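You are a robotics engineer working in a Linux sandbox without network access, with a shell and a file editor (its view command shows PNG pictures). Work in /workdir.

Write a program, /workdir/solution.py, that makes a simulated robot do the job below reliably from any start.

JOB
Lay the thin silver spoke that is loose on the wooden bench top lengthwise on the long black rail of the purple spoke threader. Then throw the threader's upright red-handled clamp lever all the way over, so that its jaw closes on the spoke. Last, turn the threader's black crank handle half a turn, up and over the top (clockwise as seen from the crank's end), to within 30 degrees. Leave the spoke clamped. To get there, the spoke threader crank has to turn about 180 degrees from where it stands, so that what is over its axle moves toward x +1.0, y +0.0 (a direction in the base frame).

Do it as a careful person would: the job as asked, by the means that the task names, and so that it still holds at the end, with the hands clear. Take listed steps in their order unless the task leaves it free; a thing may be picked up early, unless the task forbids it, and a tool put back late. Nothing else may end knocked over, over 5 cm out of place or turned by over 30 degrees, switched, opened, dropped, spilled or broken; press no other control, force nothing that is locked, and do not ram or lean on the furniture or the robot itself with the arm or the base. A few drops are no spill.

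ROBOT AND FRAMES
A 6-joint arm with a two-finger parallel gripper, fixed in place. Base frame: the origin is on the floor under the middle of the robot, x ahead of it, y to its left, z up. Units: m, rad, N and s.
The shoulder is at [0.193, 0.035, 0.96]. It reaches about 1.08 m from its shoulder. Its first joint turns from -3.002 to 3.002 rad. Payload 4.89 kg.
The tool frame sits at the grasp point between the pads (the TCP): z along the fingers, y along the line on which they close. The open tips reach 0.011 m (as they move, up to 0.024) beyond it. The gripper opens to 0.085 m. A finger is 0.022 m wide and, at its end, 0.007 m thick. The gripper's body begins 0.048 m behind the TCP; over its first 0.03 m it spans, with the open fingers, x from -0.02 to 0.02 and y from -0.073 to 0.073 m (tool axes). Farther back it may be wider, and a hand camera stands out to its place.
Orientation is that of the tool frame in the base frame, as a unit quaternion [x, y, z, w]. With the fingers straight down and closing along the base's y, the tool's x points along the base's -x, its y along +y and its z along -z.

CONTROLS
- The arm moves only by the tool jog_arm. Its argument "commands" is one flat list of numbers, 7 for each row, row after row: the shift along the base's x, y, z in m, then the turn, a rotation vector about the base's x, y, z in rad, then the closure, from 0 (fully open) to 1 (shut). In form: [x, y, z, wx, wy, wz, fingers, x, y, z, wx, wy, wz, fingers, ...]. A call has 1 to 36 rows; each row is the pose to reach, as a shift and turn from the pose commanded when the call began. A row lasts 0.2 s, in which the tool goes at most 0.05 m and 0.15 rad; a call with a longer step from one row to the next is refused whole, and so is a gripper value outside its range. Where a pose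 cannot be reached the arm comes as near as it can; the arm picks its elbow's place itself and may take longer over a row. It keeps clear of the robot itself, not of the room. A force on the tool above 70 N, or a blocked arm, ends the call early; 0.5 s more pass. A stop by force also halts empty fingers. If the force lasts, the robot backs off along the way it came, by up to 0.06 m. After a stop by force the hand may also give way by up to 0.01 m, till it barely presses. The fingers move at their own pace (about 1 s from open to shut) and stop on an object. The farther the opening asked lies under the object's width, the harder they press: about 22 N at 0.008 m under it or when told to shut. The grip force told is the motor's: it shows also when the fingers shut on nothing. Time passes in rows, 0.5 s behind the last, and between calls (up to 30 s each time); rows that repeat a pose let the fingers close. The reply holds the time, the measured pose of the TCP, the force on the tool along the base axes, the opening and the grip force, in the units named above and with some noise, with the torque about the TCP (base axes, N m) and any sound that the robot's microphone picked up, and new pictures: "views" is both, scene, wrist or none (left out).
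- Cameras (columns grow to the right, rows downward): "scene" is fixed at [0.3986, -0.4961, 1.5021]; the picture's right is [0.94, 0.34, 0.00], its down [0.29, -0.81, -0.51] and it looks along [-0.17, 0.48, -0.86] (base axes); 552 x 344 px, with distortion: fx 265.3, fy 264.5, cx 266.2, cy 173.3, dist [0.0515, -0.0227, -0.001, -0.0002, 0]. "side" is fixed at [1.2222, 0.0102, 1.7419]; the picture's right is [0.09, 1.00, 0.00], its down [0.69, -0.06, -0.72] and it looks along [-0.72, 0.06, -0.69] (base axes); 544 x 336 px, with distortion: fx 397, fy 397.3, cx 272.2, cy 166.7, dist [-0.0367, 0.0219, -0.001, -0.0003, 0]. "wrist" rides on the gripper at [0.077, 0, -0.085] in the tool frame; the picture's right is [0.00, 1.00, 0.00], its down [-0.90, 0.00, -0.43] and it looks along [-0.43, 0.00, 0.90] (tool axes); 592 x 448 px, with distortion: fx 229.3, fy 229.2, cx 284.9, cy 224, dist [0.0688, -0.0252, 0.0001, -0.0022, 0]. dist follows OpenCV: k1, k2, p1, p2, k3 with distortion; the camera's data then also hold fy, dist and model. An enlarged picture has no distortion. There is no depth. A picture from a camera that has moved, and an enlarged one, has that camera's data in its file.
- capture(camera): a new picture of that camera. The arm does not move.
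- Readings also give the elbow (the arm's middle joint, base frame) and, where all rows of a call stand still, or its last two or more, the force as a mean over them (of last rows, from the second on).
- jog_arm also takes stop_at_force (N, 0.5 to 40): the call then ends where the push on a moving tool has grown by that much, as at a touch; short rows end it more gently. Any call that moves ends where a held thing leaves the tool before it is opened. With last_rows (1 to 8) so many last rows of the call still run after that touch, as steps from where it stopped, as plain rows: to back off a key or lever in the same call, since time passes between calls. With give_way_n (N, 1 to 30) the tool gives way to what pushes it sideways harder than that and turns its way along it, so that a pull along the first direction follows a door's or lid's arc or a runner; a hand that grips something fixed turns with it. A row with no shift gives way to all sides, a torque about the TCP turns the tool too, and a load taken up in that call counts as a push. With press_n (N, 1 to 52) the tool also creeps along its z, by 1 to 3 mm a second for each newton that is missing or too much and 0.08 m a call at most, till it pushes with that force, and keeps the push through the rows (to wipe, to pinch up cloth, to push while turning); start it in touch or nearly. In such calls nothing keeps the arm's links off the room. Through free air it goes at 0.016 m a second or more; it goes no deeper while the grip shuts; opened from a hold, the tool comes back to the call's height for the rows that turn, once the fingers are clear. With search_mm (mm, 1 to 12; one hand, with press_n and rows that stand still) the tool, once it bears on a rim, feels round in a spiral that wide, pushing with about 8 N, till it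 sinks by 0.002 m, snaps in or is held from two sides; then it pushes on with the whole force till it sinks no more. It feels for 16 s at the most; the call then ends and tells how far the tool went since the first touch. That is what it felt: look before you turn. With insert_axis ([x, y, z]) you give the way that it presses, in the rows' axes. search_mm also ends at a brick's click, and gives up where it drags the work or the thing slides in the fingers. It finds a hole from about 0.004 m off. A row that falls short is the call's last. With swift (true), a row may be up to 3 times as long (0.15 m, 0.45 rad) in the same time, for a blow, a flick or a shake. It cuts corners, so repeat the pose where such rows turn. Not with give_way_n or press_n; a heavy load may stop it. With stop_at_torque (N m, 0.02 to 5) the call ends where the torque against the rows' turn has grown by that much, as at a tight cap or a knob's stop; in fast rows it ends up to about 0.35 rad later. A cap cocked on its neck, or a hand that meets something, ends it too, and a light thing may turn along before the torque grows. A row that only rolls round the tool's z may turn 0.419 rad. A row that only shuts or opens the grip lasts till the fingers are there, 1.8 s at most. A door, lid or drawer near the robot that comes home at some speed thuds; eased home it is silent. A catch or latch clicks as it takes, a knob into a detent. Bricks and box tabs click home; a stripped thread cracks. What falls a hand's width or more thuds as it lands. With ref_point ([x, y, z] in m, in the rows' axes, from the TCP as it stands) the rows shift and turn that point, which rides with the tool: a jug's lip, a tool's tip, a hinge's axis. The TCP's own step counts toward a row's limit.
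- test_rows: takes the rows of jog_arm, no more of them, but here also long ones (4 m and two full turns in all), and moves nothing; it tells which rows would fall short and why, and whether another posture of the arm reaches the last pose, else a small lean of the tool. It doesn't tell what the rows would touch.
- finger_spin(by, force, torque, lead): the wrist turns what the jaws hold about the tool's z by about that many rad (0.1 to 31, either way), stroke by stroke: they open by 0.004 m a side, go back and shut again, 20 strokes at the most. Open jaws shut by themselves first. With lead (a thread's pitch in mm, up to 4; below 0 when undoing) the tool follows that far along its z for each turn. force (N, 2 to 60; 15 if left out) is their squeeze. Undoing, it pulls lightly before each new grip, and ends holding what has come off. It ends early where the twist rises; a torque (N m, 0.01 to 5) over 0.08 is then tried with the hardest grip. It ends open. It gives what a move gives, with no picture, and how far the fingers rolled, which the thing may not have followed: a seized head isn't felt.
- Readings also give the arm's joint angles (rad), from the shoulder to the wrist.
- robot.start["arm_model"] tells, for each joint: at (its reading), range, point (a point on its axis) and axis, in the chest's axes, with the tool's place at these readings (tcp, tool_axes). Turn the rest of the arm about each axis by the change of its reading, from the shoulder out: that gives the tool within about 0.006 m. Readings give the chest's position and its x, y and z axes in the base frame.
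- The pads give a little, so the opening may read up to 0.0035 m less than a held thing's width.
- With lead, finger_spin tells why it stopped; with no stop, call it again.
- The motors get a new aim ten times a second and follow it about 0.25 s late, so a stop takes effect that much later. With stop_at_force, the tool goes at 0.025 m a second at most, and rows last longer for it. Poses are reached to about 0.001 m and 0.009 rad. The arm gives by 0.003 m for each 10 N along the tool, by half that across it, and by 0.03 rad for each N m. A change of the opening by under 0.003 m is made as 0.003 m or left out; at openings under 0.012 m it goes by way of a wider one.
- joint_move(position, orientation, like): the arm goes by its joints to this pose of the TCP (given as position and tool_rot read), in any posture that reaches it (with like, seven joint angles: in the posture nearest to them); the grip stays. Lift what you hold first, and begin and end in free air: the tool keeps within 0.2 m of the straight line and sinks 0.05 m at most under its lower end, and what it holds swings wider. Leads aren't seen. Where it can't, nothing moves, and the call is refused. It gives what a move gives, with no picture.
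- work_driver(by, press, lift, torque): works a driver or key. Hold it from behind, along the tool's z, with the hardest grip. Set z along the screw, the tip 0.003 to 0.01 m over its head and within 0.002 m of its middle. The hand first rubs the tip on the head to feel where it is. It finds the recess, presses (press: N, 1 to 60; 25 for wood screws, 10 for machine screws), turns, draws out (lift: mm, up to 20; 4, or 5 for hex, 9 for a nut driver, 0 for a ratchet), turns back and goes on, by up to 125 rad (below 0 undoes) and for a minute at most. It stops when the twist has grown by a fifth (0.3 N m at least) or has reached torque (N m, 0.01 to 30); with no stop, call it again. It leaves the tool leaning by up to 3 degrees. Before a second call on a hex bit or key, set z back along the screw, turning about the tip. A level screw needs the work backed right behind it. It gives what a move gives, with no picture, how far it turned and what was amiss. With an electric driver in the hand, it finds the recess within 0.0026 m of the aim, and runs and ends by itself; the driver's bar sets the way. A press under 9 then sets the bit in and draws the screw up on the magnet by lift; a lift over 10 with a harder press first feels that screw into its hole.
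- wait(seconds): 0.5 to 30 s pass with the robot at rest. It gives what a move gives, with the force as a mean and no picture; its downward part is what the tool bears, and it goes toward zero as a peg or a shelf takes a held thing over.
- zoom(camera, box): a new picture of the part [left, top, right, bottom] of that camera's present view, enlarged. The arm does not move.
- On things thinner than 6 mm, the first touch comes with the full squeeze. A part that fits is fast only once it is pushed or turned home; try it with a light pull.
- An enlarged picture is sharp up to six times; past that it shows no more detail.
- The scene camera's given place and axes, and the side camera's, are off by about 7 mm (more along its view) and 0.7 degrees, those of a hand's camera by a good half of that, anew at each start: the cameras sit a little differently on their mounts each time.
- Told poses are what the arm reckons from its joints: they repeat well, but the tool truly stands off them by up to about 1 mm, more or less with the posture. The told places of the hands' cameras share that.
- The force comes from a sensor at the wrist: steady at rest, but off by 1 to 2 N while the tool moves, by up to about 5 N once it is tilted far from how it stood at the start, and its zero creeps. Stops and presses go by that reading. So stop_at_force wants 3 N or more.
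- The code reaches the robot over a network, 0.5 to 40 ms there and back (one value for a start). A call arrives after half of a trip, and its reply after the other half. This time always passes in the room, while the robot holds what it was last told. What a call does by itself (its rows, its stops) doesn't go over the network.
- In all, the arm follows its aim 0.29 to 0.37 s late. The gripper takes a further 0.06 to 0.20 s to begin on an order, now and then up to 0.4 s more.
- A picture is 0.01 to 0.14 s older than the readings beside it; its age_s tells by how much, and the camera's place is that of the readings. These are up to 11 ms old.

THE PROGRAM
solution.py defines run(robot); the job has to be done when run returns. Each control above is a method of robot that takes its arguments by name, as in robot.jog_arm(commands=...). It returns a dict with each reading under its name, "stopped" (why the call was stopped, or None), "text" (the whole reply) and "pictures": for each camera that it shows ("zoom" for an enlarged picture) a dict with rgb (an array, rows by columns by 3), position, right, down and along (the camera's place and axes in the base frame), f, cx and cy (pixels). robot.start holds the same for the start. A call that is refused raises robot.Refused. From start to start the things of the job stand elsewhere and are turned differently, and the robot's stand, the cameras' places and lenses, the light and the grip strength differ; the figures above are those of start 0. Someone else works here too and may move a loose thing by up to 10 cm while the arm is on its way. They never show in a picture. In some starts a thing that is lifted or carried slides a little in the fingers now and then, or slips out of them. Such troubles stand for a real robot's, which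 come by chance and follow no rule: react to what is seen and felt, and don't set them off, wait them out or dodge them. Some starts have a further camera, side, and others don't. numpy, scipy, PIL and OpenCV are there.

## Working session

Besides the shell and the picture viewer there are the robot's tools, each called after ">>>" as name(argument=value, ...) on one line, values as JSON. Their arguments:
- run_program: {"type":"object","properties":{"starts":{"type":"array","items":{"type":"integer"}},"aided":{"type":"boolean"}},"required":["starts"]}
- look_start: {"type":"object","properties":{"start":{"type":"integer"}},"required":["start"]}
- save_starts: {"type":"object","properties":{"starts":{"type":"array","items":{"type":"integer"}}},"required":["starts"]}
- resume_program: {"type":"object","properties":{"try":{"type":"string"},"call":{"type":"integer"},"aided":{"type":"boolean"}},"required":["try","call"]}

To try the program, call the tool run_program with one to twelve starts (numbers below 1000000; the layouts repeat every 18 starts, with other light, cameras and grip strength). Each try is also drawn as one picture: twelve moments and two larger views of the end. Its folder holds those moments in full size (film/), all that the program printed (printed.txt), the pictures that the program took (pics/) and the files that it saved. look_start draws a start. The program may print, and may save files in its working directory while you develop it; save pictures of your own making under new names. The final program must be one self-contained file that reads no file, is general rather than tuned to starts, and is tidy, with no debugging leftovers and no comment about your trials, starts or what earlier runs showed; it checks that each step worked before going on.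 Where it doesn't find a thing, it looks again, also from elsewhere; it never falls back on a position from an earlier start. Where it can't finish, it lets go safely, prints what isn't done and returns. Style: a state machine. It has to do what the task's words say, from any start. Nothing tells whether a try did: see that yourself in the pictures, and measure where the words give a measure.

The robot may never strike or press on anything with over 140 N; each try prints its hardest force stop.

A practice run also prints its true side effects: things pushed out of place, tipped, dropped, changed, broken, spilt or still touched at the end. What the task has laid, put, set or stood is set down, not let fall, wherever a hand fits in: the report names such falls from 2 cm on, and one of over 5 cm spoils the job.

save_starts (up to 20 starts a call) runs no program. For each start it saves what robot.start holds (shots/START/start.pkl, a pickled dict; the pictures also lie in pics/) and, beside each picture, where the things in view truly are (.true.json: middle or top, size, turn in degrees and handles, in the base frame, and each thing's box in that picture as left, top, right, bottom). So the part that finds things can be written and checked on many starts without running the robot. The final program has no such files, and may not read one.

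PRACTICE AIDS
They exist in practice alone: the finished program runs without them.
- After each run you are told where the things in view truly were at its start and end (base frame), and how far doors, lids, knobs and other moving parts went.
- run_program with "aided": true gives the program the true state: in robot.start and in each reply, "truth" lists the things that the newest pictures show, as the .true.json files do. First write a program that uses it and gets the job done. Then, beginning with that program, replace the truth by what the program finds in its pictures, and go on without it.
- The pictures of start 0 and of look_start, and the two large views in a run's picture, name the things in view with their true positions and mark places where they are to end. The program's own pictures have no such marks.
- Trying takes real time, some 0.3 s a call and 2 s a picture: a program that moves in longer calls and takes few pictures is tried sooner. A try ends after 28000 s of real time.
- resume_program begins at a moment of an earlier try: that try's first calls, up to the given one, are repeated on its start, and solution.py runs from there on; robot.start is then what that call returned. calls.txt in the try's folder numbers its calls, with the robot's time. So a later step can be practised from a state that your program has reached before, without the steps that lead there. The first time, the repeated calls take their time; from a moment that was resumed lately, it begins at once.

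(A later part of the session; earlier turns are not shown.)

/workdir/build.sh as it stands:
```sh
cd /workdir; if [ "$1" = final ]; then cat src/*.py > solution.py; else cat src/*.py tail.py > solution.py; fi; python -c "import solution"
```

```bash
cd /workdir && sed -n 1,330p src/e_job.py
```

```text
# --- The job --------------------------------------------------------------------------------------

class State(Enum):
    FIND_THREADER = "find_threader"
    MEASURE_THREADER = "measure_threader"
    SURVEY = "survey"
    FIND_SPOKE = "find_spoke"
    PICK = "pick"
    CARRY = "carry"
    LAY = "lay"
    THROW_LEVER = "throw_lever"
    TURN_CRANK = "turn_crank"
    FINAL_CHECK = "final_check"
    DONE = "done"


STEPS = ("laying the spoke on the rail", "closing the clamp on the spoke", "turning the crank half a turn")
SURVEY_ROUNDS = ((0.44, (0, 32, 64)), (0.55, (80, 55, 30, 5, -20)), (0.48, (-40, -10, 20, 50, 80)), (0.6, (65, 40, 15)))
SEEN_HOLDS = (0.045, 0.098)     # distances from the TCP at which the hand's camera sees the held spoke's end
BEST_HOLD = 0.08
GRASP_TILTS = (0.0, -0.3, 0.3, -0.55, 0.55)
GRASP_HOVER = 0.03              # of the finger tips over the spoke, for the last look
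APPROACH = 0.12                 # along the fingers, to that place
RAIL_HOVER = RAIL_TOP + 0.032   # of the spoke, so that it passes over the jaw
BESIDE_RAIL = -0.11
# Till it is over the rail the spoke juts out past the threader's end, so that a fallen one leaves room for the fingers.
JUT_BESIDE, JUT_CROSSING, JUT_OVER = 0.15, 0.09, 0.015
LEVER_HOME = np.radians(54)     # from here on the lever is past its dead point and all the way over
CRANK_TOLERANCE = np.radians(10)
CRANK_OPENING = 0.05
CRANK_STANDOFF = 0.08

# hold: the distance from the pinch to the spoke's end on the camera's side; at_head: that end is the head;
# neat: the spoke sits level at the very tips of an upright hand.
Grasp = namedtuple("Grasp", "pose opening hold at_head neat", defaults=[False])


class Job:
    """The state machine: each state does one step, checks it and names the next state."""

    def __init__(self, robot):
        self.robot = robot
        self.arm = Arm(robot)
        self.bench = Bench(self.arm)
        self.visits = Counter()
        self.steps_done = 0
        self.threader = None
        self.room_views = []        # from the fixed cameras
        self.wide_views = []        # from the hand
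        self.sightings = []         # of the spoke since it last moved, one list for each camera place
        self.eyes = []              # those camera places
        self.leads = []             # the stretches that were looked at from them
        self.spoke = None           # its ends, head first, as last seen or expected
        self.grasp = None           # while the fingers hold the spoke
        self.misses = []            # the spots at which picking it failed since it last moved
        self.level_felt = False     # the fingers have touched the bench top
        self.restaged = False       # the spoke has been laid down beside the rail for a better hold
        self.lever = self.crank = self.crank_start = 0.0

    def run(self):
        state = State.FIND_THREADER
        try:
            while state is not State.DONE:
                self.visits[state] += 1
                limit = 15 if state in (State.FIND_SPOKE, State.PICK, State.CARRY, State.LAY) else 4
                if self.visits[state] > limit:
                    raise Halt(f"{limit} tries at the step {state.value} weren't enough")
                state = getattr(self, state.value)()
            print("Done: the spoke is clamped on the rail and the crank has made its half turn.")
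        except (Halt, self.robot.Refused) as trouble:
            print(f"Stopped, as {trouble}. Not done: {'; '.join(STEPS[self.steps_done:])}.")
            self.let_go()

    # The states

    def find_threader(self):
        """Finds the threader roughly, looking round with the hand where the first pictures don't show it."""
        pictures = self.robot.start["pictures"]
        if self.arm.opening < FULL_OPENING - 0.005:
            self.arm.grip(FULL_OPENING)
        self.room_views = [View(pictures[name]) for name in ("scene", "side") if name in pictures]
        self.wide_views += self.arm.look()
        azimuths = list(np.radians([-30, -65, 5, 40, 75]))
        while True:
            if self.visits[State.FIND_THREADER] == 1 or len(azimuths) < 2:
                frame, score = locate(THREADER_MARKS, self.room_views + self.wide_views, self.bench.level)
                if score > (0.58 if azimuths else 0.5):
                    self.threader = frame
                    self.note_threader()
                    return State.MEASURE_THREADER
            if not azimuths:
                raise Halt("the threader is nowhere to be seen")
            if self.bench.travel(self.bench.lookout(azimuths.pop(0), radius=0.4)):
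                self.wide_views += self.arm.look()
                self.room_views[0] = View(self.robot.capture(camera="scene")["pictures"]["scene"])

    def measure_threader(self):
        """Fits the threader's shape to close views, which also tells how the camera sits on its mount."""
        middle = self.threader.out(patch((-0.04, 0.04), (-0.2, 0.06), 0.06, (2, 2)))
        looks = [self.arm.look(middle) for pose in self.threader_lookouts() if self.bench.travel(pose)]
        self.wide_views += [look[0] for look in looks]
        views = sum(looks, [])
        if len(looks) < 2:
            return State.FIND_THREADER
        frame, mount, share = fit(threader_solids(), self.threader, views, calibrate=True)
        if share < 0.35:
            return State.FIND_THREADER
        self.threader, self.arm.mount = frame, mount
        self.note_threader()
        self.bench.set_level(frame.origin[2])
        self.read_handles(views)
        self.crank_start = self.crank
        if self.lever > np.radians(20):
            raise Halt("the clamp isn't open")
        return State.SURVEY

    def survey(self):
        """Looks along the bench for the spoke and for the tall things that the hand has to avoid."""
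        outward = self.threader.origin - self.arm.shoulder
        onward = np.sign(np.cross(outward, self.threader.axes[:, 1])[2])
        radius, angles = SURVEY_ROUNDS[self.visits[State.SURVEY] - 1]
        self.forget_sightings()
        for angle in angles:
            pose = self.bench.lookout(bearing(outward) + onward * np.radians(angle), radius)
            if self.bench.travel(pose):
                ahead = Frame(np.r_[pose[:2], self.bench.level + SPOKE_MIDDLE], pose[3])
                self.sight_spoke(ahead.out(patch((-0.1, 0.25), (-0.25, 0.25), 0.0, (2, 2))), 0.5)
        for view in self.wide_views:
            view.set_mount(self.arm.mount)
        for name, marks, solids, least in (("gauge", GAUGE_MARKS, GAUGE_SOLIDS, 0.52),
                                           ("stand", STAND_MARKS, STAND_SOLIDS, 0.45)):
            frame, score = locate(marks, self.room_views + self.wide_views, self.bench.level)
            if score > least and np.linalg.norm(frame.origin - self.threader.origin) > 0.2:
                self.bench.things[name] = fit(solids, frame, self.wide_views)[0], solids
        self.bench.map_top(self.wide_views, self.threader.origin)
        self.spoke = None
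        return State.FIND_SPOKE

    def find_spoke(self):
        before = self.spoke
        if not self.locate_spoke():
            print("The spoke doesn't show where it was expected; looking over the whole bench.")
            return State.SURVEY
        if before is not None and np.linalg.norm((self.spoke - before).mean(0)) > 0.015:
            self.misses = []
        if not self.lies_on_rail():
            return State.PICK
        self.steps_done = 1
        return State.THROW_LEVER

    def pick(self):
        """Pinches the spoke with the finger tips, after a last look from just above it."""
        grasp = self.choose_grasp()
        self.forget_sightings()
        if grasp is None:
            raise Halt("there is no room for the fingers at the spoke")
        hover, spot = raised(grasp.pose, GRASP_HOVER), pinch(grasp.pose)
        self.arm.grip(grasp.opening)
        if not (self.bench.travel(backed(hover, APPROACH)) and self.arm.follow(hover)):
            return self.miss(spot, "The hand cannot get to that part of the spoke")
        grasp = self.aim(grasp)
        if grasp is None:
            return self.miss(spot, "The spoke isn't where it was seen")
        self.arm.follow(raised(grasp.pose, 0.8 * GRASP_HOVER))
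        touch = self.arm.touch_down(GRASP_HOVER + 0.012)
        neat = (touch is not None and not grasp.pose[4] and np.ptp(self.spoke[:, 2]) < 0.008
                and abs(spot[2] - SPOKE_MIDDLE - touch) < (0.004 if self.level_felt else 0.02))
        if neat and not self.level_felt and spot[2] < self.bench.level + 0.008 and self.bench.bare(spot) > 0.5:
            self.arm.mount[:3] += CAMERA_AXES[2] * (self.bench.level - touch)
            self.bench.set_level(touch)
            self.level_felt = True
        self.arm.grip(0.0)
        if not self.holding():
            self.arm.grip(grasp.opening)
            return self.miss(spot, "The fingers shut on nothing")
        self.grasp, self.misses = grasp._replace(neat=neat), []
        return State.CARRY

    def carry(self):
        """Carries the spoke low over the bench to the rail's open side; lays it down there if the hold is poor."""
        if not self.carry_through(raised(self.arm.pose, CARRY_HEIGHT)):
            return self.lose_spoke()
        at_head = self.grasp.at_head
        suits = self.grasp.neat and self.measure_hold() and (at_head and self.level_felt or self.restaged)
        goals = [self.rail_pose(BESIDE_RAIL, CARRY_HEIGHT, JUT_BESIDE, flipped)
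                 for flipped in ((False,) if suits else (not at_head, at_head))]
        ways = (self.bench.way(self.arm.pose, goal, 0.0, self.grasp.hold) for goal in goals
                if self.bench.clearance(goal, 0.0, self.grasp.hold) > 0.004)
        way = next(filter(None, ways), None)
        if way is None:
            raise Halt("there is no clear way to carry the spoke")
        if not self.carry_through(*way):
            return self.lose_spoke()
        if suits:
            return State.LAY
        print("This hold doesn't suit the rail; laying the spoke down to take it anew.")
        self.restaged = True
        self.set_down(0.03)
        return State.FIND_SPOKE

    def lay(self):
        """Lifts the spoke over the rail, sets it between the die and the end stop, and lowers it."""
        places = [(BESIDE_RAIL, CARRY_HEIGHT, JUT_BESIDE), (-0.07, RAIL_HOVER, JUT_CROSSING),
                  (0.0, RAIL_HOVER, JUT_CROSSING), (0.0, RAIL_HOVER, JUT_OVER)]
        if not self.carry_through(*(self.rail_pose(*place) for place in places[1:])):
            return self.lose_spoke()
        if self.measure_hold():
            places, opening = [(0.0, RAIL_TOP + 0.02, 0.0), (0.0, RAIL_TOP + 0.008, 0.0)], 0.01
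        else:
            print("The spoke has slid in the fingers; laying it down to take it anew.")
            places, opening = places[-2::-1], 0.03
        if not self.carry_through(*(self.rail_pose(*place) for place in places)):
            return self.lose_spoke()
        self.set_down(opening)
        return State.FIND_SPOKE

    def throw_lever(self):
        """Pushes the lever over along its arc with the shut fingers."""
        self.arm.grip(0.0)
        end = LEVER_THROW + np.radians(3 * self.visits[State.THROW_LEVER])
        poses = self.lever_poses(np.linspace(self.lever - np.radians(12), end, 16))
        if not self.bench.travel(raised(poses[0], 0.06)):
            raise Halt("the hand cannot get to the lever")
        if self.arm.follow(poses[0], stop_at_force=6):
            self.arm.follow(*poses[1:], stop_at_force=40)
        back = self.arm.pose + np.r_[self.threader.axes @ [-0.01, 0.0, 0.03], 0.0, 0.0, 0.0]
        self.arm.follow(back, raised(back, 0.07))
        self.look_at_handles()
        if self.lever < LEVER_HOME:
            print(f"The lever stands at {np.degrees(self.lever):.0f} degrees; pushing it again.")
            return State.THROW_LEVER
        if not self.clamped():
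            raise Halt("the jaw hasn't closed on the spoke")
        self.steps_done = 2
        return State.TURN_CRANK

    def turn_crank(self):
        """Turns the crank in strokes, in each of which the hand turns with the handle that it grips."""
        target = self.crank_start + np.pi
        self.arm.grip(CRANK_OPENING)
        while self.crank != target and self.crank_stroke(target):
            pass
        self.look_at_handles()
        if abs(self.crank - target) > CRANK_TOLERANCE:
            print(f"The crank has turned {np.degrees(self.crank - self.crank_start):.0f} degrees; turning on.")
            return State.TURN_CRANK
        return State.FINAL_CHECK

    def final_check(self):
        if self.lever < LEVER_HOME or not self.clamped():
            self.steps_done = 1
            raise Halt("the spoke isn't seen in the closed clamp any more")
        self.steps_done = 3
        return State.DONE

    # The threader

    def note_threader(self, with_crank=True):
        """Enters the threader, as its handles stand, among the things that the hand keeps clear of."""
        solids = threader_solids(self.lever, self.crank) if with_crank else threader_body(self.lever)
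        self.bench.things["threader"] = self.threader, solids

    def threader_lookouts(self):
        return [pose_at(self.threader.out(place), self.threader.yaw + swing) for place, swing in (
            ((0.0, -0.13, 0.24), -np.pi / 2), ((0.03, -0.08, 0.3), 0.0), ((0.0, -0.1, 0.24), np.pi / 2))]

    def read_handles(self, views):
        """Takes the lever's and the crank's angle from the views; tells whether both show."""
        lever, red = handle_angle(lever_handle, np.radians(np.arange(-10, 76.0)), self.threader, views)
        crank, black = handle_angle(crank_handle, np.radians(np.arange(-60, 260.0, 2)), self.threader, views)
        if red > 0.3:
            self.lever = lever
        if black > 0.3:
            self.crank = crank
        self.note_threader()
        return min(red, black) > 0.3

    def look_at_handles(self):
        self.arm.grip(FULL_OPENING)
        handles = self.threader.out(np.array([LEVER_PIVOT + [0.04, 0.0, 0.04], CRANK_AXLE]))
        poses = sorted(self.arm.unwound(self.threader_lookouts()), key=lambda pose: abs(pose[3] - self.arm.pose[3]))
        looks = []
        for pose in poses:
            if self.bench.travel(pose):
                looks.append(self.arm.look(handles))
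                if len(looks) > 1 and self.read_handles(sum(looks, [])):
                    return
        raise Halt("the lever and the crank don't show")

    def lever_poses(self, angles):
        """Poses at which the side of the shut finger tips lies against the lever's handle."""
        places = [LEVER_PIVOT + turn([0, 1, 0], a) @ [-LEVER_RADIUS, 0.0, 0.062] + [-0.007, 0.0, TIP_REACH]
                  for a in angles]
        for swing in (-np.pi / 2, np.pi / 2):
            poses = self.arm.unwound([pose_at(self.threader.out(p), self.threader.yaw + swing) for p in places])
            if self.arm.posture(poses)[2].min() > 0:
                return poses
        raise Halt("the lever is out of reach")

    def crank_pose(self, angle, lean, side, back=0.005):
        """The pose that grips the crank's handle from `lean` off the vertical, or stands `back` from it."""
        place = CRANK_AXLE + turn([0, 1, 0], angle) @ [-CRANK_RADIUS, 0, 0] + turn([0, 1, 0], lean) @ UP * back
        yaw = self.threader.yaw + side * np.pi / 2
        return self.arm.unwound(pose_at(self.threader.out(place), yaw, 0.0, side * lean))

    def plan_stroke(self, target):
        """End angle, first lean and camera side of a stroke toward the target that is in easy reach and clear."""
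        self.note_threader(with_crank=False)
        plans = []
        for count, middle, side in itertools.product(range(1, 10), np.radians(np.arange(-45, 46, 5)), (1, -1)):
            sweep = (target - self.crank) / count
            if abs(sweep) < np.radians(66) and abs(middle) + abs(sweep) / 2 < np.radians(58):
                plans.append((abs(middle) - 2 * abs(sweep) - side, count, sweep, middle - sweep / 2, side))
        for _, count, sweep, lean, side in sorted(plans):
            poses = np.array([self.crank_pose(self.crank + a, lean + a, side, back)
                              for a in (0.0, sweep) for back in (0.005, CRANK_STANDOFF)])
            links, _, margin = self.arm.posture(poses)
            if (margin.min() > 0.012 and np.ptp(poses[:, 3]) < 0.1 and links[..., 2].min() > self.bench.level + 0.1
                    and self.bench.clearance(poses, CRANK_OPENING).min() > 0.006):
                self.note_threader()
                return target if count == 1 else self.crank + sweep, lean, side
        raise Halt("the crank is out of reach")

    def crank_stroke(self, target):
        """Grips the handle, turns it part of the way and lets go; tells whether it stayed in the grip."""
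        def gripped():
            return abs(self.arm.opening - 2 * HANDLE_RADIUS) < 0.006
```

```bash
cd /workdir && sed -n 331,800p src/e_job.py; cat tail.py
```

```text
        end, lean, side = self.plan_stroke(target)
        arc = [self.crank_pose(a, lean + a - self.crank, side) for a in np.linspace(self.crank, end, 13)]
        if not (self.bench.travel(self.crank_pose(self.crank, lean, side, CRANK_STANDOFF))
                and self.arm.follow(self.crank_pose(self.crank, lean, side, 0.04))):
            raise Halt("the hand cannot get to the crank")
        turned = False
        if self.arm.follow(arc[0], stop_at_force=8):
            self.arm.grip(0.0)
            turned = gripped() and self.arm.follow(*arc[1:], pace=0.6) and gripped()
            self.arm.grip(CRANK_OPENING)
        if turned:
            self.crank = end
            self.note_threader()
        self.arm.follow(backed(self.arm.pose, CRANK_STANDOFF - 0.005))
        return turned

    # Seeing the spoke

    def forget_sightings(self):
        self.sightings, self.eyes, self.leads = [], [], []

    def sight_spoke(self, points, half_width):
        """Looks for silver lines round the points, from where the hand is."""
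        views = self.arm.look(points)
        sightings = Chart(views, points.mean(0), half_width).sightings()[:4]
        for s in sightings:
            s.closed &= self.bench.in_sight(s.eye, s.ends + np.outer([-0.008, 0.008], s.run))
        self.wide_views.append(views[0])
        self.eyes.append(views[0].position)
        self.sightings.append(sightings)

    def agreed_spoke(self, least):
        """The likeliest spoke that sightings from two places agree on and that rests on something."""
        pairs = [(a, b) for one, other in itertools.combinations(self.sightings, 2) for a in one for b in other
                 if a.merit + b.merit > least and min(a.merit, b.merit) > 0.25 and abs(a.run @ b.run) > 0.97]
        for a, b in sorted(pairs, key=lambda pair: -pair[0].merit - pair[1].merit)[:8]:
            ends = triangulate(a, b, self.bench.level + np.array([0.0, RAIL_TOP]))
            if ends is not None:
                lowest = ends[:, 2].min() - self.bench.level
                propped = self.bench.gap(along(ends, 30)).min() < 0.012
                if -0.008 < lowest < (RAIL_TOP + 0.025 if propped else 0.012):
                    return ends
        return None

    def best_lead(self):
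        """The stretch most worth a closer look: expected or well sighted, and not yet looked at too often."""
        leads = [] if self.spoke is None else [(0.95, self.spoke)]
        for lead in sum(self.sightings, []):
            support = [s.merit for sightings in self.sightings if lead not in sightings
                       for s in sightings if in_line(lead.ends, s.ends)]
            if self.bench.inside(lead.ends.mean(0)) > 0.005:
                leads.append((lead.merit + 0.5 * max(support, default=0.0), lead.ends))
        worths = [merit - 0.35 * sum(in_line(ends, other) for other in self.leads) for merit, ends in leads]
        return leads[np.argmax(worths)][1] if max(worths, default=0.0) > 0.22 else None

    def locate_spoke(self):
        """Looks from one place after another till the spoke's place is sure; tells whether it is."""
        while True:
            ends = self.agreed_spoke(1.5 if len(self.eyes) < 3 else 0.9)
            if ends is not None:
                self.spoke = ends
                return True
            lead = self.best_lead()
            if lead is None or len(self.leads) == 8:
                return False
            self.leads.append(lead)
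            self.withdraw()
            pose = self.bench.best_lookout(along(lead, 9), self.eyes)
            if self.bench.travel(pose):
                if self.arm.closure:
                    self.arm.grip(FULL_OPENING)
                whole = lead is not self.spoke and np.linalg.norm(lead[1] - lead[0]) > 0.8 * SPOKE_LENGTH
                margin = patch((-1, 1), (-1, 1), 0.0, (2, 2)) * (0.04 if whole else 0.1)
                self.sight_spoke(np.r_[lead[0] + margin, lead[1] + margin], 0.4)
            else:
                self.eyes.append(pose[:3] + tool_axes(pose) @ CAMERA_PLACE)

    def sight_between_fingers(self, height):
        """The silver line that runs toward the gap between the fingers, from the camera's side, or None."""
        spot, run, views = pinch(self.arm.pose), heading(self.arm.pose[3]), self.arm.look()
        for s in Chart(views, np.r_[spot[:2], height], 0.16).sightings():
            s = s.toward(run)
            if s.run @ run > 0.99 and abs(np.cross(s.run, spot - s.ends[0])[2]) < 0.012:
                return s
        return None

    def lies_on_rail(self):
        ends = self.threader.into(self.spoke)
        x, y, z = ends.T
        return (RAIL_SIDES[0] < x.min() and x.max() < RAIL_SIDES[1] + 0.003
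                and RAIL_ROOM[0] - 0.004 < y.min() and y.max() < RAIL_ROOM[1] + 0.002
                and np.abs(z - RAIL_TOP - SPOKE_MIDDLE).max() < 0.008)

    def clamped(self):
        """Whether the spoke lies on the rail, pushed over to the fence; looks twice before it says no."""
        for _ in range(2):
            self.forget_sightings()
            if (self.locate_spoke() and self.lies_on_rail()
                    and self.threader.into(self.spoke.mean(0))[0] > RAIL_SIDES[1] - 0.008):
                return True
        return False

    # Handling the spoke

    def choose_grasp(self):
        """The grasp that has the most room and best suits the rail; a tilted one only where upright ones are tight."""
        best, least = None, np.inf
        holds = np.arange(0.015, SPOKE_LENGTH - 0.01, 0.005)
        unseen = (holds < SEEN_HOLDS[0] + 0.004) | (holds > SEEN_HOLDS[1] - 0.007)
        for tilt, at_head in itertools.product(GRASP_TILTS, (True, False)):
            ends = self.spoke if at_head else self.spoke[::-1]
            run = unit(ends[1] - ends[0])
            poses = self.arm.unwound([pinching(ends[0] + run * hold, bearing(run), tilt) for hold in holds])
            _, roll, _ = self.arm.posture(poses)
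            poses[:, 3] += roll - np.clip(roll, 0.02 - Arm.ROLL, Arm.ROLL - 0.02)
            shafts = np.array([raised(poses, z) for z in np.linspace(0.004, CARRY_HEIGHT, 4)]
                              + [backed(raised(poses, GRASP_HOVER), by) for by in np.linspace(0.0, APPROACH, 11)])
            costs = (10 * np.abs(holds - BEST_HOLD) + 2.5 * unseen + 1.5 * (not at_head and not self.restaged)
                     + 5 * ramp(self.bench.bare(poses), 0.6, 0.2) + (5 + 4 * abs(tilt) if tilt else 0)
                     + sum(3 * ramp(np.linalg.norm(pinch(poses) - spot, axis=1), 0.05, 0.0) for spot in self.misses))
            for extra, opening in enumerate((0.03, 0.02, 0.012)):
                if costs.min() + extra < least:
                    clear = self.bench.clearance(shafts, opening).min(0)
                    total = np.where(clear > 0.001, costs + extra + 8 * ramp(clear, 0.03, 0.0) ** 2, np.inf)
                    if total.min() < least:
                        least, best = total.min(), Grasp(poses[total.argmin()], opening, holds[total.argmin()], at_head)
        return best

    def aim(self, grasp):
        """The grasp, set right by a look from just above it; None if the spoke isn't there."""
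        spot, (yaw, tilt) = pinch(grasp.pose), grasp.pose[3:5]
        sighting = self.sight_between_fingers(spot[2])
        if sighting is None:
            return None
        end = drawn_on(spot[2], sighting.eye, self.spoke[0 if grasp.at_head else 1])
        excess = (end - sighting.ends[0]) @ sighting.run
        if not sighting.closed[0]:
            excess = max(excess, 0.0)
        if abs(excess) > 0.012:
            return None
        spot = sighting.ends[0] + sighting.run * ((spot - sighting.ends[0]) @ sighting.run)
        pose = pinching(spot, yaw + wrap(bearing(sighting.run) - yaw), tilt)
        return grasp._replace(pose=pose, hold=grasp.hold + excess)

    def miss(self, spot, reason):
        print(f"{reason}; looking again.")
        self.misses.append(spot)
        return State.FIND_SPOKE

    def holding(self):
        return self.arm.closure == 1 and 0.0012 < self.arm.opening < 0.007

    def measure_hold(self):
        """Looks how far the held spoke's near end is from the pinch; tells whether that end shows."""
        spot = pinch(self.arm.pose)
        sighting = self.sight_between_fingers(spot[2])
        if sighting is None or not sighting.closed[0]:
            return False
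        self.grasp = self.grasp._replace(hold=(spot - sighting.ends[0]) @ sighting.run)
        return self.grasp.hold > SEEN_HOLDS[0] - 0.015

    def rail_pose(self, aside, height, jut, flipped=False):
        """The pose that holds the spoke parallel to the rail, with its middle `jut` past the rail's."""
        way = -1 if flipped else 1
        spot = self.threader.out([aside, jut + way * (SPOKE_LENGTH / 2 - self.grasp.hold), height + SPOKE_MIDDLE])
        return self.arm.unwound(pinching(spot, self.threader.yaw - way * np.pi / 2, self.grasp.pose[4]))

    def carry_through(self, *poses):
        """Moves with the spoke; tells whether it is still held."""
        arrived = self.arm.follow(*poses, pace=0.8)
        if self.holding() and not arrived:
            raise Halt("the arm was held up while it carried the spoke")
        return self.holding()

    def lose_spoke(self):
        print("The spoke has slipped out of the fingers; looking for it.")
        self.spoke, self.grasp = held_spoke(self.arm.pose, self.grasp.hold, 2), None
        self.spoke[:, 2] = self.bench.level + SPOKE_MIDDLE
        return State.FIND_SPOKE

    def set_down(self, opening):
        """Lowers the spoke till it rests, lets go and takes the hand off it."""
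        self.arm.touch_down(pinch(self.arm.pose)[2] - self.bench.level + 0.003)
        self.arm.grip(opening)
        self.spoke, self.grasp = held_spoke(self.arm.pose, self.grasp.hold, 2), None
        self.withdraw()

    def withdraw(self):
        """Draws a low, empty hand back along its fingers, as far as there is room."""
        start = self.arm.pose
        poses = np.array([backed(start, by) for by in np.arange(0.01, 0.15, 0.01)])
        clear = self.bench.clearance(np.r_[[start], poses], self.arm.opening)
        free = np.minimum.accumulate(clear[1:]) > min(0.003, clear[0] - 0.001)
        if start[2] < self.bench.level + 0.15 and free.any():
            self.arm.follow(poses[free][-1])

    def let_go(self):
        """Puts down what the fingers hold and takes the hand clear."""
        try:
            if self.grasp and self.holding():
                self.set_down(0.01)
            self.withdraw()
        except self.robot.Refused as refusal:
            print(f"The hand stays where it is: {refusal}")


def run(robot):
    Job(robot).run()


# ---- dev tail
import pickle, time as _time, traceback
np.set_printoptions(precision=4, suppress=True, linewidth=170)
class _Spy:
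    def __init__(s, robot):
        s._r = robot; s.start = robot.start; s.Refused = robot.Refused; s.log = [('start', {}, robot.start)]; s.truth = {}
        s.note(robot.start)
    def note(s, r):
        for t in r.get('truth') or []: s.truth[t['name']] = t
    def __getattr__(s, n):
        f = getattr(s._r, n)
        def call(**kw):
            r = f(**kw); s.log.append((n, kw, r)); s.note(r)
            if n == 'jog_arm':
                odd = [l for l in r['text'].split('\n') if 'out of reach' in l]
                if odd or (r['stopped'] and kw.get('stop_at_force') != 4): print('  !', len(s.log) - 1, str(r['stopped'])[:90], odd[:1], r['position'])
            return r
        return call
def run(robot):
    spy = _Spy(robot); job = Job(spy); lines = []
    if 'hook' in globals(): hook(job, spy)
    for st in State:
        if st is State.DONE: continue
        def wrapd(f, name):
            def g():
                t = _time.process_time(); n = f()
                F = job.threader
                sp = None if job.spoke is None else np.round(F.into(job.spoke) * 1000).astype(int).tolist()
                spy.log.append(('state', dict(name=name, next=n.value, thr=F and (F.origin.copy(), F.yaw), mount=job.arm.mount.copy(), spoke=job.spoke, grasp=job.grasp and tuple(job.grasp),
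                    things={k: (v[0].origin.copy(), v[0].yaw) for k, v in job.bench.things.items()}, bare=job.bench.bare_map, lever=job.lever, crank=job.crank), {}))
                lines.append(f"{name} t={job.arm.reply['time']:.0f} cpu={_time.process_time()-t:.1f} lvl={job.bench.level:.4f} sp={sp} g={job.grasp and (round(job.grasp.hold,3), job.grasp.opening, job.grasp.at_head, round(job.grasp.pose[4],2))} L={np.degrees(job.lever):.1f} C={np.degrees(job.crank):.1f} {list(job.bench.things)}")
                return n
            return g
        setattr(job, st.value, wrapd(getattr(job, st.value), st.value))
    try: job.run()
    except Exception: traceback.print_exc(); print(traceback.format_exc()[-600:])
    open('states.txt', 'w').write('\n'.join(lines) + '\n')
    pickle.dump(spy.log, open('log.pkl', 'wb'))
```

```bash
cd /workdir && cp -r src src_v2 && python - <<'E'
import re
p='src/e_job.py'; s=open(p).read()
s=s.replace("limit = 15 if state","limit = 25 if state")
open(p,'w').write(s)
E
sh build.sh && python -m pyflakes solution.py 2>&1 | head; tail -5 solution.py; ls
```

```text
python3.13: No module named pyflakes
        setattr(job, st.value, wrapd(getattr(job, st.value), st.value))
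    try: job.run()
    except Exception: traceback.print_exc(); print(traceback.format_exc()[-600:])
    open('states.txt', 'w').write('\n'.join(lines) + '\n')
    pickle.dump(spy.log, open('log.pkl', 'wb'))
build.sh
data.py
dev.py
dims.pkl
edit.py
exp2.py
exp3.py
fitdims.py
frames.pkl
hook_a.py
lib.py
mc.py
mm.py
mont.py
pics
replay.py
runs
shots
solution.py
src
src_v1
src_v2
start0
summ.py
t1.py
t10.py
t11.py
t12.py
t13.py
t14.py
t15.py
t16.py
t17.py
t18.py
t19.py
t2.py
t20.py
t21.py
t22.py
t23.py
t3.py
t4.py
t5.py
t6.py
t7.py
t8.py
t9.py
tail.py
v
```

>>> run_program(starts=[43,44,47,36,39,40,41,42])

```text
start 43: the program ran to its end; ended at 227 s after 154 calls; force stops 0; side effects: none; picture: runs/014_start43/film.png
truly, at the start (base frame, m): blank spoke middle [0.837, -0.255, 0.902], turned -4.0 degrees; spoke threader rail top [0.389, -0.46, 0.96], turned -135.0 degrees; spoke clamp lever middle [0.361, -0.545, 1.002], turned to 0.0 degrees (shut 0.0, open 60.0); spoke threader crank middle [0.181, -0.609, 0.985], turned to 90.0 degrees (shut 0.0, open 360.0); spoke clamp jaw middle [0.312, -0.496, 0.965], slid to 0.0 (shut 0.0, open 0.034); thread rolling die middle [0.29, -0.579, 0.962], turned to 90.0 degrees (shut 0.0, open 360.0)
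truly, at the end (base frame, m): blank spoke middle [0.401, -0.468, 0.962], turned -135.0 degrees; spoke threader rail top [0.389, -0.46, 0.96], turned -135.0 degrees; spoke clamp lever middle [0.386, -0.57, 0.982], turned to 58.4 degrees (shut 0.0, open 60.0); spoke threader crank middle [0.239, -0.668, 0.984], turned to 271.5 degrees (shut 0.0, open 360.0); thread rolling die middle [0.293, -0.576, 0.962], turned to 271.5 degrees (shut 0.0, open 360.0); spoke clamp jaw middle [0.336, -0.52, 0.965], slid to 0.0331 (shut 0.0, open 0.034); spoke carton middle [0.566, -0.778, 1.05], turned -129.0 degrees; spoke carton middle [0.512, -0.831, 1.05], turned -126.0 degrees; spoke carton middle [0.619, -0.725, 1.05], turned -132.0 degrees; spoke carton middle [0.672, -0.672, 1.05], turned -135.0 degrees; rag middle [0.589, -0.515, 0.903], its own corners [[0.588, -0.612, 0.906], [0.687, -0.516, 0.905], [0.591, -0.416, 0.903], [0.491, -0.513, 0.904]], 100% lying open
truly, parts that move: spoke clamp lever turns from 0 (shut) to 60 (open) degrees: 0 at the start, 0 to 59.5 on the way, 58.4 at the end; spoke threader crank turns from 0 (shut) to 360 (open) degrees: 90 at the start, 90 to 271.5 on the way, 271.5 at the end; spoke clamp jaw slides from 0 (shut) to 34 (open) mm: 0 at the start, 0 to 33.7 on the way, 33.1 at the end; thread rolling die turns from 0 (shut) to 360 (open) degrees: 90 at the start, 90 to 271.5 on the way, 271.5 at the end; gauge needle turns from 0 (shut) to 270 (open) degrees: 135 at the start, 135 to 135 on the way, 135 at the end; rotor feeler slides from 0 (shut) to 20 (open) mm: 0 at the start, 0 to 0 on the way, 0 at the end; rotor on the gauge turns from 0 (shut) to 360 (open) degrees: 0 at the start, 0 to 0 on the way, 0 at the end; wheel bench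 upper right drawer slides from 0 (shut) to 380 (open) mm: 0 at the start, 0 to 0 on the way, 0 at the end
This hold doesn't suit the rail; laying the spoke down to take it anew.
Done: the spoke is clamped on the rail and the crank has made its half turn.

start 44: the program ran to its end; ended at 198 s after 137 calls; force stops 0; side effects: none; picture: runs/014_start44/film.png
truly, at the start (base frame, m): blank spoke middle [0.467, -0.233, 0.902], turned 49.0 degrees; spoke threader rail top [0.6, -0.35, 0.96], turned -90.0 degrees; spoke clamp lever middle [0.64, -0.43, 1.002], turned to 0.0 degrees (shut 0.0, open 60.0); spoke threader crank middle [0.559, -0.603, 0.985], turned to 90.0 degrees (shut 0.0, open 360.0)
truly, at the end (base frame, m): blank spoke middle [0.615, -0.345, 0.962], turned -90.0 degrees; spoke threader rail top [0.6, -0.35, 0.96], turned -90.0 degrees; spoke clamp lever middle [0.676, -0.43, 0.982], turned to 58.4 degrees (shut 0.0, open 60.0); spoke threader crank middle [0.641, -0.603, 0.985], turned to 269.8 degrees (shut 0.0, open 360.0); spoke clamp jaw middle [0.605, -0.43, 0.965], slid to 0.0331 (shut 0.0, open 0.034); gauge needle middle [0.772, 0.045, 1.07], turned to 135.0 degrees (shut 0.0, open 270.0); rotor on the gauge middle [0.847, -0.033, 1.05], turned to 0.0 degrees (shut 0.0, open 360.0); rag middle [0.78, -0.247, 0.903], its own corners [[0.849, -0.317, 0.906], [0.851, -0.179, 0.905], [0.712, -0.176, 0.903], [0.71, -0.315, 0.904]], 100% lying open; rotor feeler middle [0.764, 0.025, 0.995], slid to 0.0 (shut 0.0, open 0.02); thread rolling die middle [0.614, -0.5, 0.962], turned to 269.8 degrees (shut 0.0, open 360.0); spoke carton middle [0.95, -0.3, 1.05], turned -90.0 degrees; spoke carton middle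 [0.95, -0.375, 1.05], turned -87.0 degrees
truly, parts that move: spoke clamp lever turns from 0 (shut) to 60 (open) degrees: 0 at the start, 0 to 59.3 on the way, 58.4 at the end; spoke threader crank turns from 0 (shut) to 360 (open) degrees: 90 at the start, 90 to 269.8 on the way, 269.8 at the end; thread rolling die turns from 0 (shut) to 360 (open) degrees: 90 at the start, 90 to 269.8 on the way, 269.8 at the end; spoke clamp jaw slides from 0 (shut) to 34 (open) mm: 0 at the start, 0 to 33.6 on the way, 33.1 at the end; gauge needle turns from 0 (shut) to 270 (open) degrees: 135 at the start, 135 to 135 on the way, 135 at the end; rotor feeler slides from 0 (shut) to 20 (open) mm: 0 at the start, 0 to 0 on the way, 0 at the end; rotor on the gauge turns from 0 (shut) to 360 (open) degrees: 0 at the start, 0 to 0 on the way, 0 at the end; wheel in the truing stand turns from 0 (shut) to 360 (open) degrees: 0 at the start, 0 to 0 on the way, 0 at the end
Done: the spoke is clamped on the rail and the crank has made its half turn.

start 47: the program ran to its end; ended at 340 s after 238 calls; force stops 0; side effects: none; picture: runs/014_start47/film.png
truly, at the start (base frame, m): blank spoke middle [0.742, -0.234, 0.902], turned -149.0 degrees; spoke threader rail top [0.353, -0.424, 0.96], turned -135.0 degrees; spoke clamp lever middle [0.325, -0.509, 1.002], turned to 0.0 degrees (shut 0.0, open 60.0); spoke threader crank middle [0.145, -0.574, 0.985], turned to 90.0 degrees (shut 0.0, open 360.0); spoke clamp jaw middle [0.277, -0.461, 0.965], slid to 0.0 (shut 0.0, open 0.034); thread rolling die middle [0.255, -0.543, 0.962], turned to 90.0 degrees (shut 0.0, open 360.0); rag middle [0.554, -0.479, 0.903], its own corners [[0.553,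 -0.577, 0.906], [0.651, -0.481, 0.905], [0.556, -0.381, 0.903], [0.456, -0.478, 0.904]], 100% lying open
truly, at the end (base frame, m): blank spoke middle [0.365, -0.433, 0.962], turned -135.0 degrees; spoke threader rail top [0.353, -0.424, 0.96], turned -135.0 degrees; spoke clamp lever middle [0.351, -0.535, 0.982], turned to 58.4 degrees (shut 0.0, open 60.0); spoke threader crank middle [0.204, -0.632, 0.985], turned to 270.4 degrees (shut 0.0, open 360.0); spoke clamp jaw middle [0.3, -0.484, 0.965], slid to 0.0331 (shut 0.0, open 0.034); thread rolling die middle [0.257, -0.541, 0.962], turned to 270.4 degrees (shut 0.0, open 360.0); spoke carton middle [0.53, -0.743, 1.05], turned -129.0 degrees; spoke carton middle [0.477, -0.796, 1.05], turned -126.0 degrees; spoke carton middle [0.583, -0.69, 1.05], turned -132.0 degrees; spoke carton middle [0.636, -0.637, 1.05], turned -135.0 degrees; rag middle [0.554, -0.479, 0.903], its own corners [[0.553, -0.577, 0.906], [0.651, -0.481, 0.905], [0.556, -0.381, 0.903], [0.456, -0.478, 0.904]], 100% lying open
truly, parts that move: spoke clamp lever turns from 0 (shut) to 60 (open) degrees: 0 at the start, 0 to 59.2 on the way, 58.4 at the end; spoke threader crank turns from 0 (shut) to 360 (open) degrees: 90 at the start, 89.9 to 270.4 on the way, 270.4 at the end; spoke clamp jaw slides from 0 (shut) to 34 (open) mm: 0 at the start, 0 to 33.6 on the way, 33.1 at the end; thread rolling die turns from 0 (shut) to 360 (open) degrees: 90 at the start, 89.9 to 270.4 on the way, 270.4 at the end; gauge needle turns from 0 (shut) to 270 (open) degrees: 135 at the start, 135 to 135 on the way, 135 at the end; rotor feeler slides from 0 (shut) to 20 (open) mm: 0 at the start, 0 to 0 on the way, 0 at the end; rotor on the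 gauge turns from 0 (shut) to 360 (open) degrees: 0 at the start, 0 to 0 on the way, 0 at the end; wheel bench upper right drawer slides from 0 (shut) to 380 (open) mm: 0 at the start, 0 to 0 on the way, 0 at the end
This hold doesn't suit the rail; laying the spoke down to take it anew.
  ! 76 stopped in row 7: the held thing left the tool; the commanded pose is now the measured one [] [0.4515, -0.3024, 1.0159]
The spoke has slipped out of the fingers; looking for it.
  ! 97 stopped in row 4: the held thing left the tool; the commanded pose is now the measured one [] [0.4553, -0.2225, 0.9599]
The spoke has slipped out of the fingers; looking for it.
  ! 120 stopped in row 4: the held thing left the tool; the commanded pose is now the measured one [] [0.455, -0.2226, 0.9597]
The spoke has slipped out of the fingers; looking for it.
This hold doesn't suit the rail; laying the spoke down to take it anew.
Done: the spoke is clamped on the rail and the crank has made its half turn.

start 36: the program ran to its end; ended at 182 s after 128 calls; force stops 0; side effects: none; picture: runs/014_start36/film.png
truly, at the start (base frame, m): blank spoke middle [0.658, 0.482, 0.902], turned -22.0 degrees; spoke threader rail top [0.55, -0.1, 0.96], turned -90.0 degrees; spoke clamp lever middle [0.59, -0.18, 1.002], turned to 0.0 degrees (shut 0.0, open 60.0); spoke threader crank middle [0.509, -0.353, 0.985], turned to 90.0 degrees (shut 0.0, open 360.0); spoke clamp jaw middle [0.522, -0.18, 0.965], slid to 0.0 (shut 0.0, open 0.034)
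truly, at the end (base frame, m): blank spoke middle [0.565, -0.096, 0.962], turned -90.0 degrees; spoke threader rail top [0.55, -0.1, 0.96], turned -90.0 degrees; spoke clamp lever middle [0.626, -0.18, 0.982], turned to 58.4 degrees (shut 0.0, open 60.0); spoke threader crank middle [0.591, -0.353, 0.984], turned to 271.3 degrees (shut 0.0, open 360.0); spoke clamp jaw middle [0.555, -0.18, 0.965], slid to 0.0331 (shut 0.0, open 0.034); thread rolling die middle [0.564, -0.25, 0.962], turned to 271.3 degrees (shut 0.0, open 360.0); spoke carton middle [0.9, -0.2, 1.05], turned -84.0 degrees; spoke carton middle [0.9, -0.275, 1.05], turned -81.0 degrees; spoke carton middle [0.9, -0.125, 1.05], turned -87.0 degrees; spoke carton middle [0.9, -0.05, 1.05], turned -90.0 degrees; rag middle [0.73, 0.003, 0.903], its own corners [[0.799, -0.067, 0.906], [0.801, 0.071, 0.905], [0.662, 0.074, 0.903], [0.66, -0.065, 0.904]], 100% lying open
truly, parts that move: spoke clamp lever turns from 0 (shut) to 60 (open) degrees: 0 at the start, 0 to 59.2 on the way, 58.4 at the end; spoke threader crank turns from 0 (shut) to 360 (open) degrees: 90 at the start, 90 to 271.3 on the way, 271.3 at the end; spoke clamp jaw slides from 0 (shut) to 34 (open) mm: 0 at the start, 0 to 33.6 on the way, 33.1 at the end; thread rolling die turns from 0 (shut) to 360 (open) degrees: 90 at the start, 90 to 271.3 on the way, 271.3 at the end; gauge needle turns from 0 (shut) to 270 (open) degrees: 135 at the start, 135 to 135 on the way, 135 at the end; rotor feeler slides from 0 (shut) to 20 (open) mm: 0 at the start, 0 to 0 on the way, 0 at the end; rotor on the gauge turns from 0 (shut) to 360 (open) degrees: 0 at the start, 0 to 0 on the way, 0 at the end; wheel in the truing stand turns from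 0 (shut) to 360 (open) degrees: 0 at the start, 0 to 0 on the way, 0 at the end
Done: the spoke is clamped on the rail and the crank has made its half turn.

start 39: the program ran to its end; ended at 171 s after 124 calls; force stops 0; side effects: none; picture: runs/014_start39/film.png
truly, at the start (base frame, m): blank spoke middle [0.56, 0.345, 0.902], turned -99.0 degrees; spoke threader rail top [0.55, -0.1, 0.96], turned -90.0 degrees; spoke clamp lever middle [0.59, -0.18, 1.002], turned to 0.0 degrees (shut 0.0, open 60.0); spoke threader crank middle [0.509, -0.353, 0.985], turned to 90.0 degrees (shut 0.0, open 360.0); gauge needle middle [0.722, 0.295, 1.07], turned to 135.0 degrees (shut 0.0, open 270.0)
truly, at the end (base frame, m): blank spoke middle [0.565, -0.096, 0.962], turned -90.0 degrees; spoke threader rail top [0.55, -0.1, 0.96], turned -90.0 degrees; spoke clamp lever middle [0.626, -0.18, 0.982], turned to 58.4 degrees (shut 0.0, open 60.0); spoke threader crank middle [0.591, -0.353, 0.984], turned to 270.9 degrees (shut 0.0, open 360.0); spoke clamp jaw middle [0.555, -0.18, 0.965], slid to 0.0331 (shut 0.0, open 0.034); thread rolling die middle [0.564, -0.25, 0.962], turned to 270.9 degrees (shut 0.0, open 360.0); spoke carton middle [0.9, -0.2, 1.05], turned -84.0 degrees; spoke carton middle [0.9, -0.275, 1.05], turned -81.0 degrees; spoke carton middle [0.9, -0.125, 1.05], turned -87.0 degrees; spoke carton middle [0.9, -0.05, 1.05], turned -90.0 degrees; rag middle [0.73, 0.003, 0.903], its own corners [[0.799, -0.067, 0.906], [0.801, 0.071, 0.905], [0.662, 0.074, 0.903], [0.66, -0.065, 0.904]], 100% lying open
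truly, parts that move: spoke clamp lever turns from 0 (shut) to 60 (open) degrees: 0 at the start, 0 to 59.3 on the way, 58.4 at the end; spoke threader crank turns from 0 (shut) to 360 (open) degrees: 90 at the start, 90 to 270.9 on the way, 270.9 at the end; gauge needle turns from 0 (shut) to 270 (open) degrees: 135 at the start, 135 to 135 on the way, 135 at the end; thread rolling die turns from 0 (shut) to 360 (open) degrees: 90 at the start, 90 to 270.9 on the way, 270.9 at the end; spoke clamp jaw slides from 0 (shut) to 34 (open) mm: 0 at the start, 0 to 33.6 on the way, 33.1 at the end; rotor feeler slides from 0 (shut) to 20 (open) mm: 0 at the start, 0 to 0 on the way, 0 at the end; rotor on the gauge turns from 0 (shut) to 360 (open) degrees: 0 at the start, 0 to 0 on the way, 0 at the end; wheel bench upper left drawer slides from 0 (shut) to 380 (open) mm: 0 at the start, 0 to 0 on the way, 0 at the end
Done: the spoke is clamped on the rail and the crank has made its half turn.

start 40: the program ran to its end; ended at 213 s after 150 calls; force stops 0; side effects: none; picture: runs/014_start40/film.png
truly, at the start (base frame, m): blank spoke middle [0.485, 0.559, 0.902], turned 149.0 degrees; spoke threader rail top [0.6, -0.05, 0.96], turned -90.0 degrees; spoke clamp lever middle [0.64, -0.13, 1.002], turned to 0.0 degrees (shut 0.0, open 60.0); spoke threader crank middle [0.559, -0.303, 0.985], turned to 90.0 degrees (shut 0.0, open 360.0); thread rolling die middle [0.614, -0.204, 0.962], turned to 90.0 degrees (shut 0.0, open 360.0); spoke clamp jaw middle [0.572, -0.13, 0.965], slid to 0.0 (shut 0.0, open 0.034)
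truly, at the end (base frame, m): blank spoke middle [0.615, -0.047, 0.962], turned -90.0 degrees; spoke threader rail top [0.6, -0.05, 0.96], turned -90.0 degrees; spoke clamp lever middle [0.676, -0.13, 0.982], turned to 58.4 degrees (shut 0.0, open 60.0); spoke threader crank middle [0.641, -0.302, 0.984], turned to 271.6 degrees (shut 0.0, open 360.0); spoke carton middle [0.95, 0.0, 1.05], turned -90.0 degrees; rotor on the gauge middle [0.847, 0.267, 1.05], turned to 0.0 degrees (shut 0.0, open 360.0); spoke carton middle [0.95, -0.075, 1.05], turned -87.0 degrees; gauge needle middle [0.772, 0.345, 1.07], turned to 135.0 degrees (shut 0.0, open 270.0); rag middle [0.78, 0.053, 0.903], its own corners [[0.849, -0.016, 0.906], [0.851, 0.121, 0.905], [0.712, 0.124, 0.903], [0.71, -0.015, 0.904]], 100% lying open; spoke carton middle [0.95, -0.15, 1.05], turned -84.0 degrees; spoke clamp jaw middle [0.605, -0.13, 0.965], slid to 0.0331 (shut 0.0, open 0.034); rotor feeler middle [0.764, 0.325, 0.995], slid to 0.0 (shut 0.0, open 0.02); spoke carton middle [0.95, -0.225, 1.05], turned -81.0 degrees; thread rolling die middle [0.614, -0.2, 0.962], turned to 271.6 degrees (shut 0.0, open 360.0)
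truly, parts that move: spoke clamp lever turns from 0 (shut) to 60 (open) degrees: 0 at the start, 0 to 59.5 on the way, 58.4 at the end; spoke threader crank turns from 0 (shut) to 360 (open) degrees: 90 at the start, 89.8 to 271.6 on the way, 271.6 at the end; thread rolling die turns from 0 (shut) to 360 (open) degrees: 90 at the start, 89.8 to 271.6 on the way, 271.6 at the end; spoke clamp jaw slides from 0 (shut) to 34 (open) mm: 0 at the start, 0 to 33.7 on the way, 33.1 at the end; gauge needle turns from 0 (shut) to 270 (open) degrees: 135 at the start, 135 to 135 on the way, 135 at the end; rotor feeler slides from 0 (shut) to 20 (open) mm: 0 at the start, 0 to 0 on the way, 0 at the end; wheel in the truing stand turns from 0 (shut) to 360 (open) degrees: 0 at the start, 0 to 0 on the way, 0 at the end; rotor on the gauge turns from 0 (shut) to 360 (open) degrees: 0 at the start, 0 to 0 on the way, 0 at the end
The fingers shut on nothing; looking again.
Done: the spoke is clamped on the rail and the crank has made its half turn.

start 41: the program ran to its end; ended at 177 s after 117 calls; force stops 0; side effects: none; picture: runs/014_start41/film.png
truly, at the start (base frame, m): blank spoke middle [0.5, 0.532, 0.902], turned -38.0 degrees; spoke threader rail top [0.6, -0.05, 0.96], turned -90.0 degrees; spoke clamp lever middle [0.64, -0.13, 1.002], turned to 0.0 degrees (shut 0.0, open 60.0); spoke threader crank middle [0.559, -0.303, 0.985], turned to 90.0 degrees (shut 0.0, open 360.0); thread rolling die middle [0.614, -0.204, 0.962], turned to 90.0 degrees (shut 0.0, open 360.0); spoke clamp jaw middle [0.572, -0.13, 0.965], slid to 0.0 (shut 0.0, open 0.034)
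truly, at the end (base frame, m): blank spoke middle [0.615, -0.045, 0.962], turned -90.0 degrees; spoke threader rail top [0.6, -0.05, 0.96], turned -90.0 degrees; spoke clamp lever middle [0.676, -0.13, 0.982], turned to 58.4 degrees (shut 0.0, open 60.0); spoke threader crank middle [0.641, -0.302, 0.985], turned to 269.9 degrees (shut 0.0, open 360.0); spoke carton middle [0.95, -0.15, 1.05], turned -84.0 degrees; spoke carton middle [0.95, -0.225, 1.05], turned -81.0 degrees; thread rolling die middle [0.614, -0.2, 0.962], turned to 269.9 degrees (shut 0.0, open 360.0); spoke clamp jaw middle [0.605, -0.13, 0.965], slid to 0.0331 (shut 0.0, open 0.034); spoke carton middle [0.95, -0.075, 1.05], turned -87.0 degrees; spoke carton middle [0.95, 0.0, 1.05], turned -90.0 degrees; rag middle [0.78, 0.053, 0.903], its own corners [[0.849, -0.016, 0.906], [0.851, 0.121, 0.905], [0.712, 0.124, 0.903], [0.71, -0.015, 0.904]], 100% lying open
truly, parts that move: spoke clamp lever turns from 0 (shut) to 60 (open) degrees: 0 at the start, 0 to 59.4 on the way, 58.4 at the end; spoke threader crank turns from 0 (shut) to 360 (open) degrees: 90 at the start, 89.6 to 269.9 on the way, 269.9 at the end; thread rolling die turns from 0 (shut) to 360 (open) degrees: 90 at the start, 89.6 to 269.9 on the way, 269.9 at the end; spoke clamp jaw slides from 0 (shut) to 34 (open) mm: 0 at the start, 0 to 33.7 on the way, 33.1 at the end; gauge needle turns from 0 (shut) to 270 (open) degrees: 135 at the start, 135 to 135 on the way, 135 at the end; rotor feeler slides from 0 (shut) to 20 (open) mm: 0 at the start, 0 to 0 on the way, 0 at the end; wheel bench upper left drawer slides from 0 (shut) to 380 (open) mm: 0 at the start, 0 to 0 on the way, 0 at the end; wheel bench upper right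 drawer slides from 0 (shut) to 380 (open) mm: 0 at the start, 0 to 0 on the way, 0 at the end
Done: the spoke is clamped on the rail and the crank has made its half turn.

start 42: the program ran to its end; ended at 175 s after 124 calls; force stops 0; side effects: none; picture: runs/014_start42/film.png
truly, at the start (base frame, m): blank spoke middle [0.622, 0.195, 0.902], turned -27.0 degrees; spoke threader rail top [0.55, -0.1, 0.96], turned -90.0 degrees; spoke clamp lever middle [0.59, -0.18, 1.002], turned to 0.0 degrees (shut 0.0, open 60.0); spoke threader crank middle [0.509, -0.353, 0.985], turned to 90.0 degrees (shut 0.0, open 360.0); spoke clamp jaw middle [0.522, -0.18, 0.965], slid to 0.0 (shut 0.0, open 0.034); thread rolling die middle [0.564, -0.254, 0.962], turned to 90.0 degrees (shut 0.0, open 360.0)
truly, at the end (base frame, m): blank spoke middle [0.565, -0.097, 0.962], turned -90.0 degrees; spoke threader rail top [0.55, -0.1, 0.96], turned -90.0 degrees; spoke clamp lever middle [0.626, -0.18, 0.982], turned to 58.4 degrees (shut 0.0, open 60.0); spoke threader crank middle [0.591, -0.353, 0.984], turned to 270.8 degrees (shut 0.0, open 360.0); spoke clamp jaw middle [0.555, -0.18, 0.965], slid to 0.0331 (shut 0.0, open 0.034); thread rolling die middle [0.564, -0.25, 0.962], turned to 270.8 degrees (shut 0.0, open 360.0); spoke carton middle [0.9, -0.2, 1.05], turned -84.0 degrees; spoke carton middle [0.9, -0.275, 1.05], turned -81.0 degrees; spoke carton middle [0.9, -0.125, 1.05], turned -87.0 degrees; spoke carton middle [0.9, -0.05, 1.05], turned -90.0 degrees; rag middle [0.73, 0.003, 0.903], its own corners [[0.799, -0.066, 0.906], [0.801, 0.071, 0.905], [0.662, 0.074, 0.903], [0.66, -0.065, 0.904]], 100% lying open
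truly, parts that move: spoke clamp lever turns from 0 (shut) to 60 (open) degrees: 0 at the start, 0 to 59.5 on the way, 58.4 at the end; spoke threader crank turns from 0 (shut) to 360 (open) degrees: 90 at the start, 90 to 270.8 on the way, 270.8 at the end; spoke clamp jaw slides from 0 (shut) to 34 (open) mm: 0 at the start, 0 to 33.7 on the way, 33.1 at the end; thread rolling die turns from 0 (shut) to 360 (open) degrees: 90 at the start, 90 to 270.8 on the way, 270.8 at the end; gauge needle turns from 0 (shut) to 270 (open) degrees: 135 at the start, 135 to 135 on the way, 135 at the end; rotor feeler slides from 0 (shut) to 20 (open) mm: 0 at the start, 0 to 0 on the way, 0 at the end; rotor on the gauge turns from 0 (shut) to 360 (open) degrees: 0 at the start, 0 to 0 on the way, 0 at the end; wheel bench lower right drawer slides from 0 (shut) to 380 (open) mm: 0 at the start, 0 to 0 on the way, 0 at the end
Done: the spoke is clamped on the rail and the crank has made its half turn.
```

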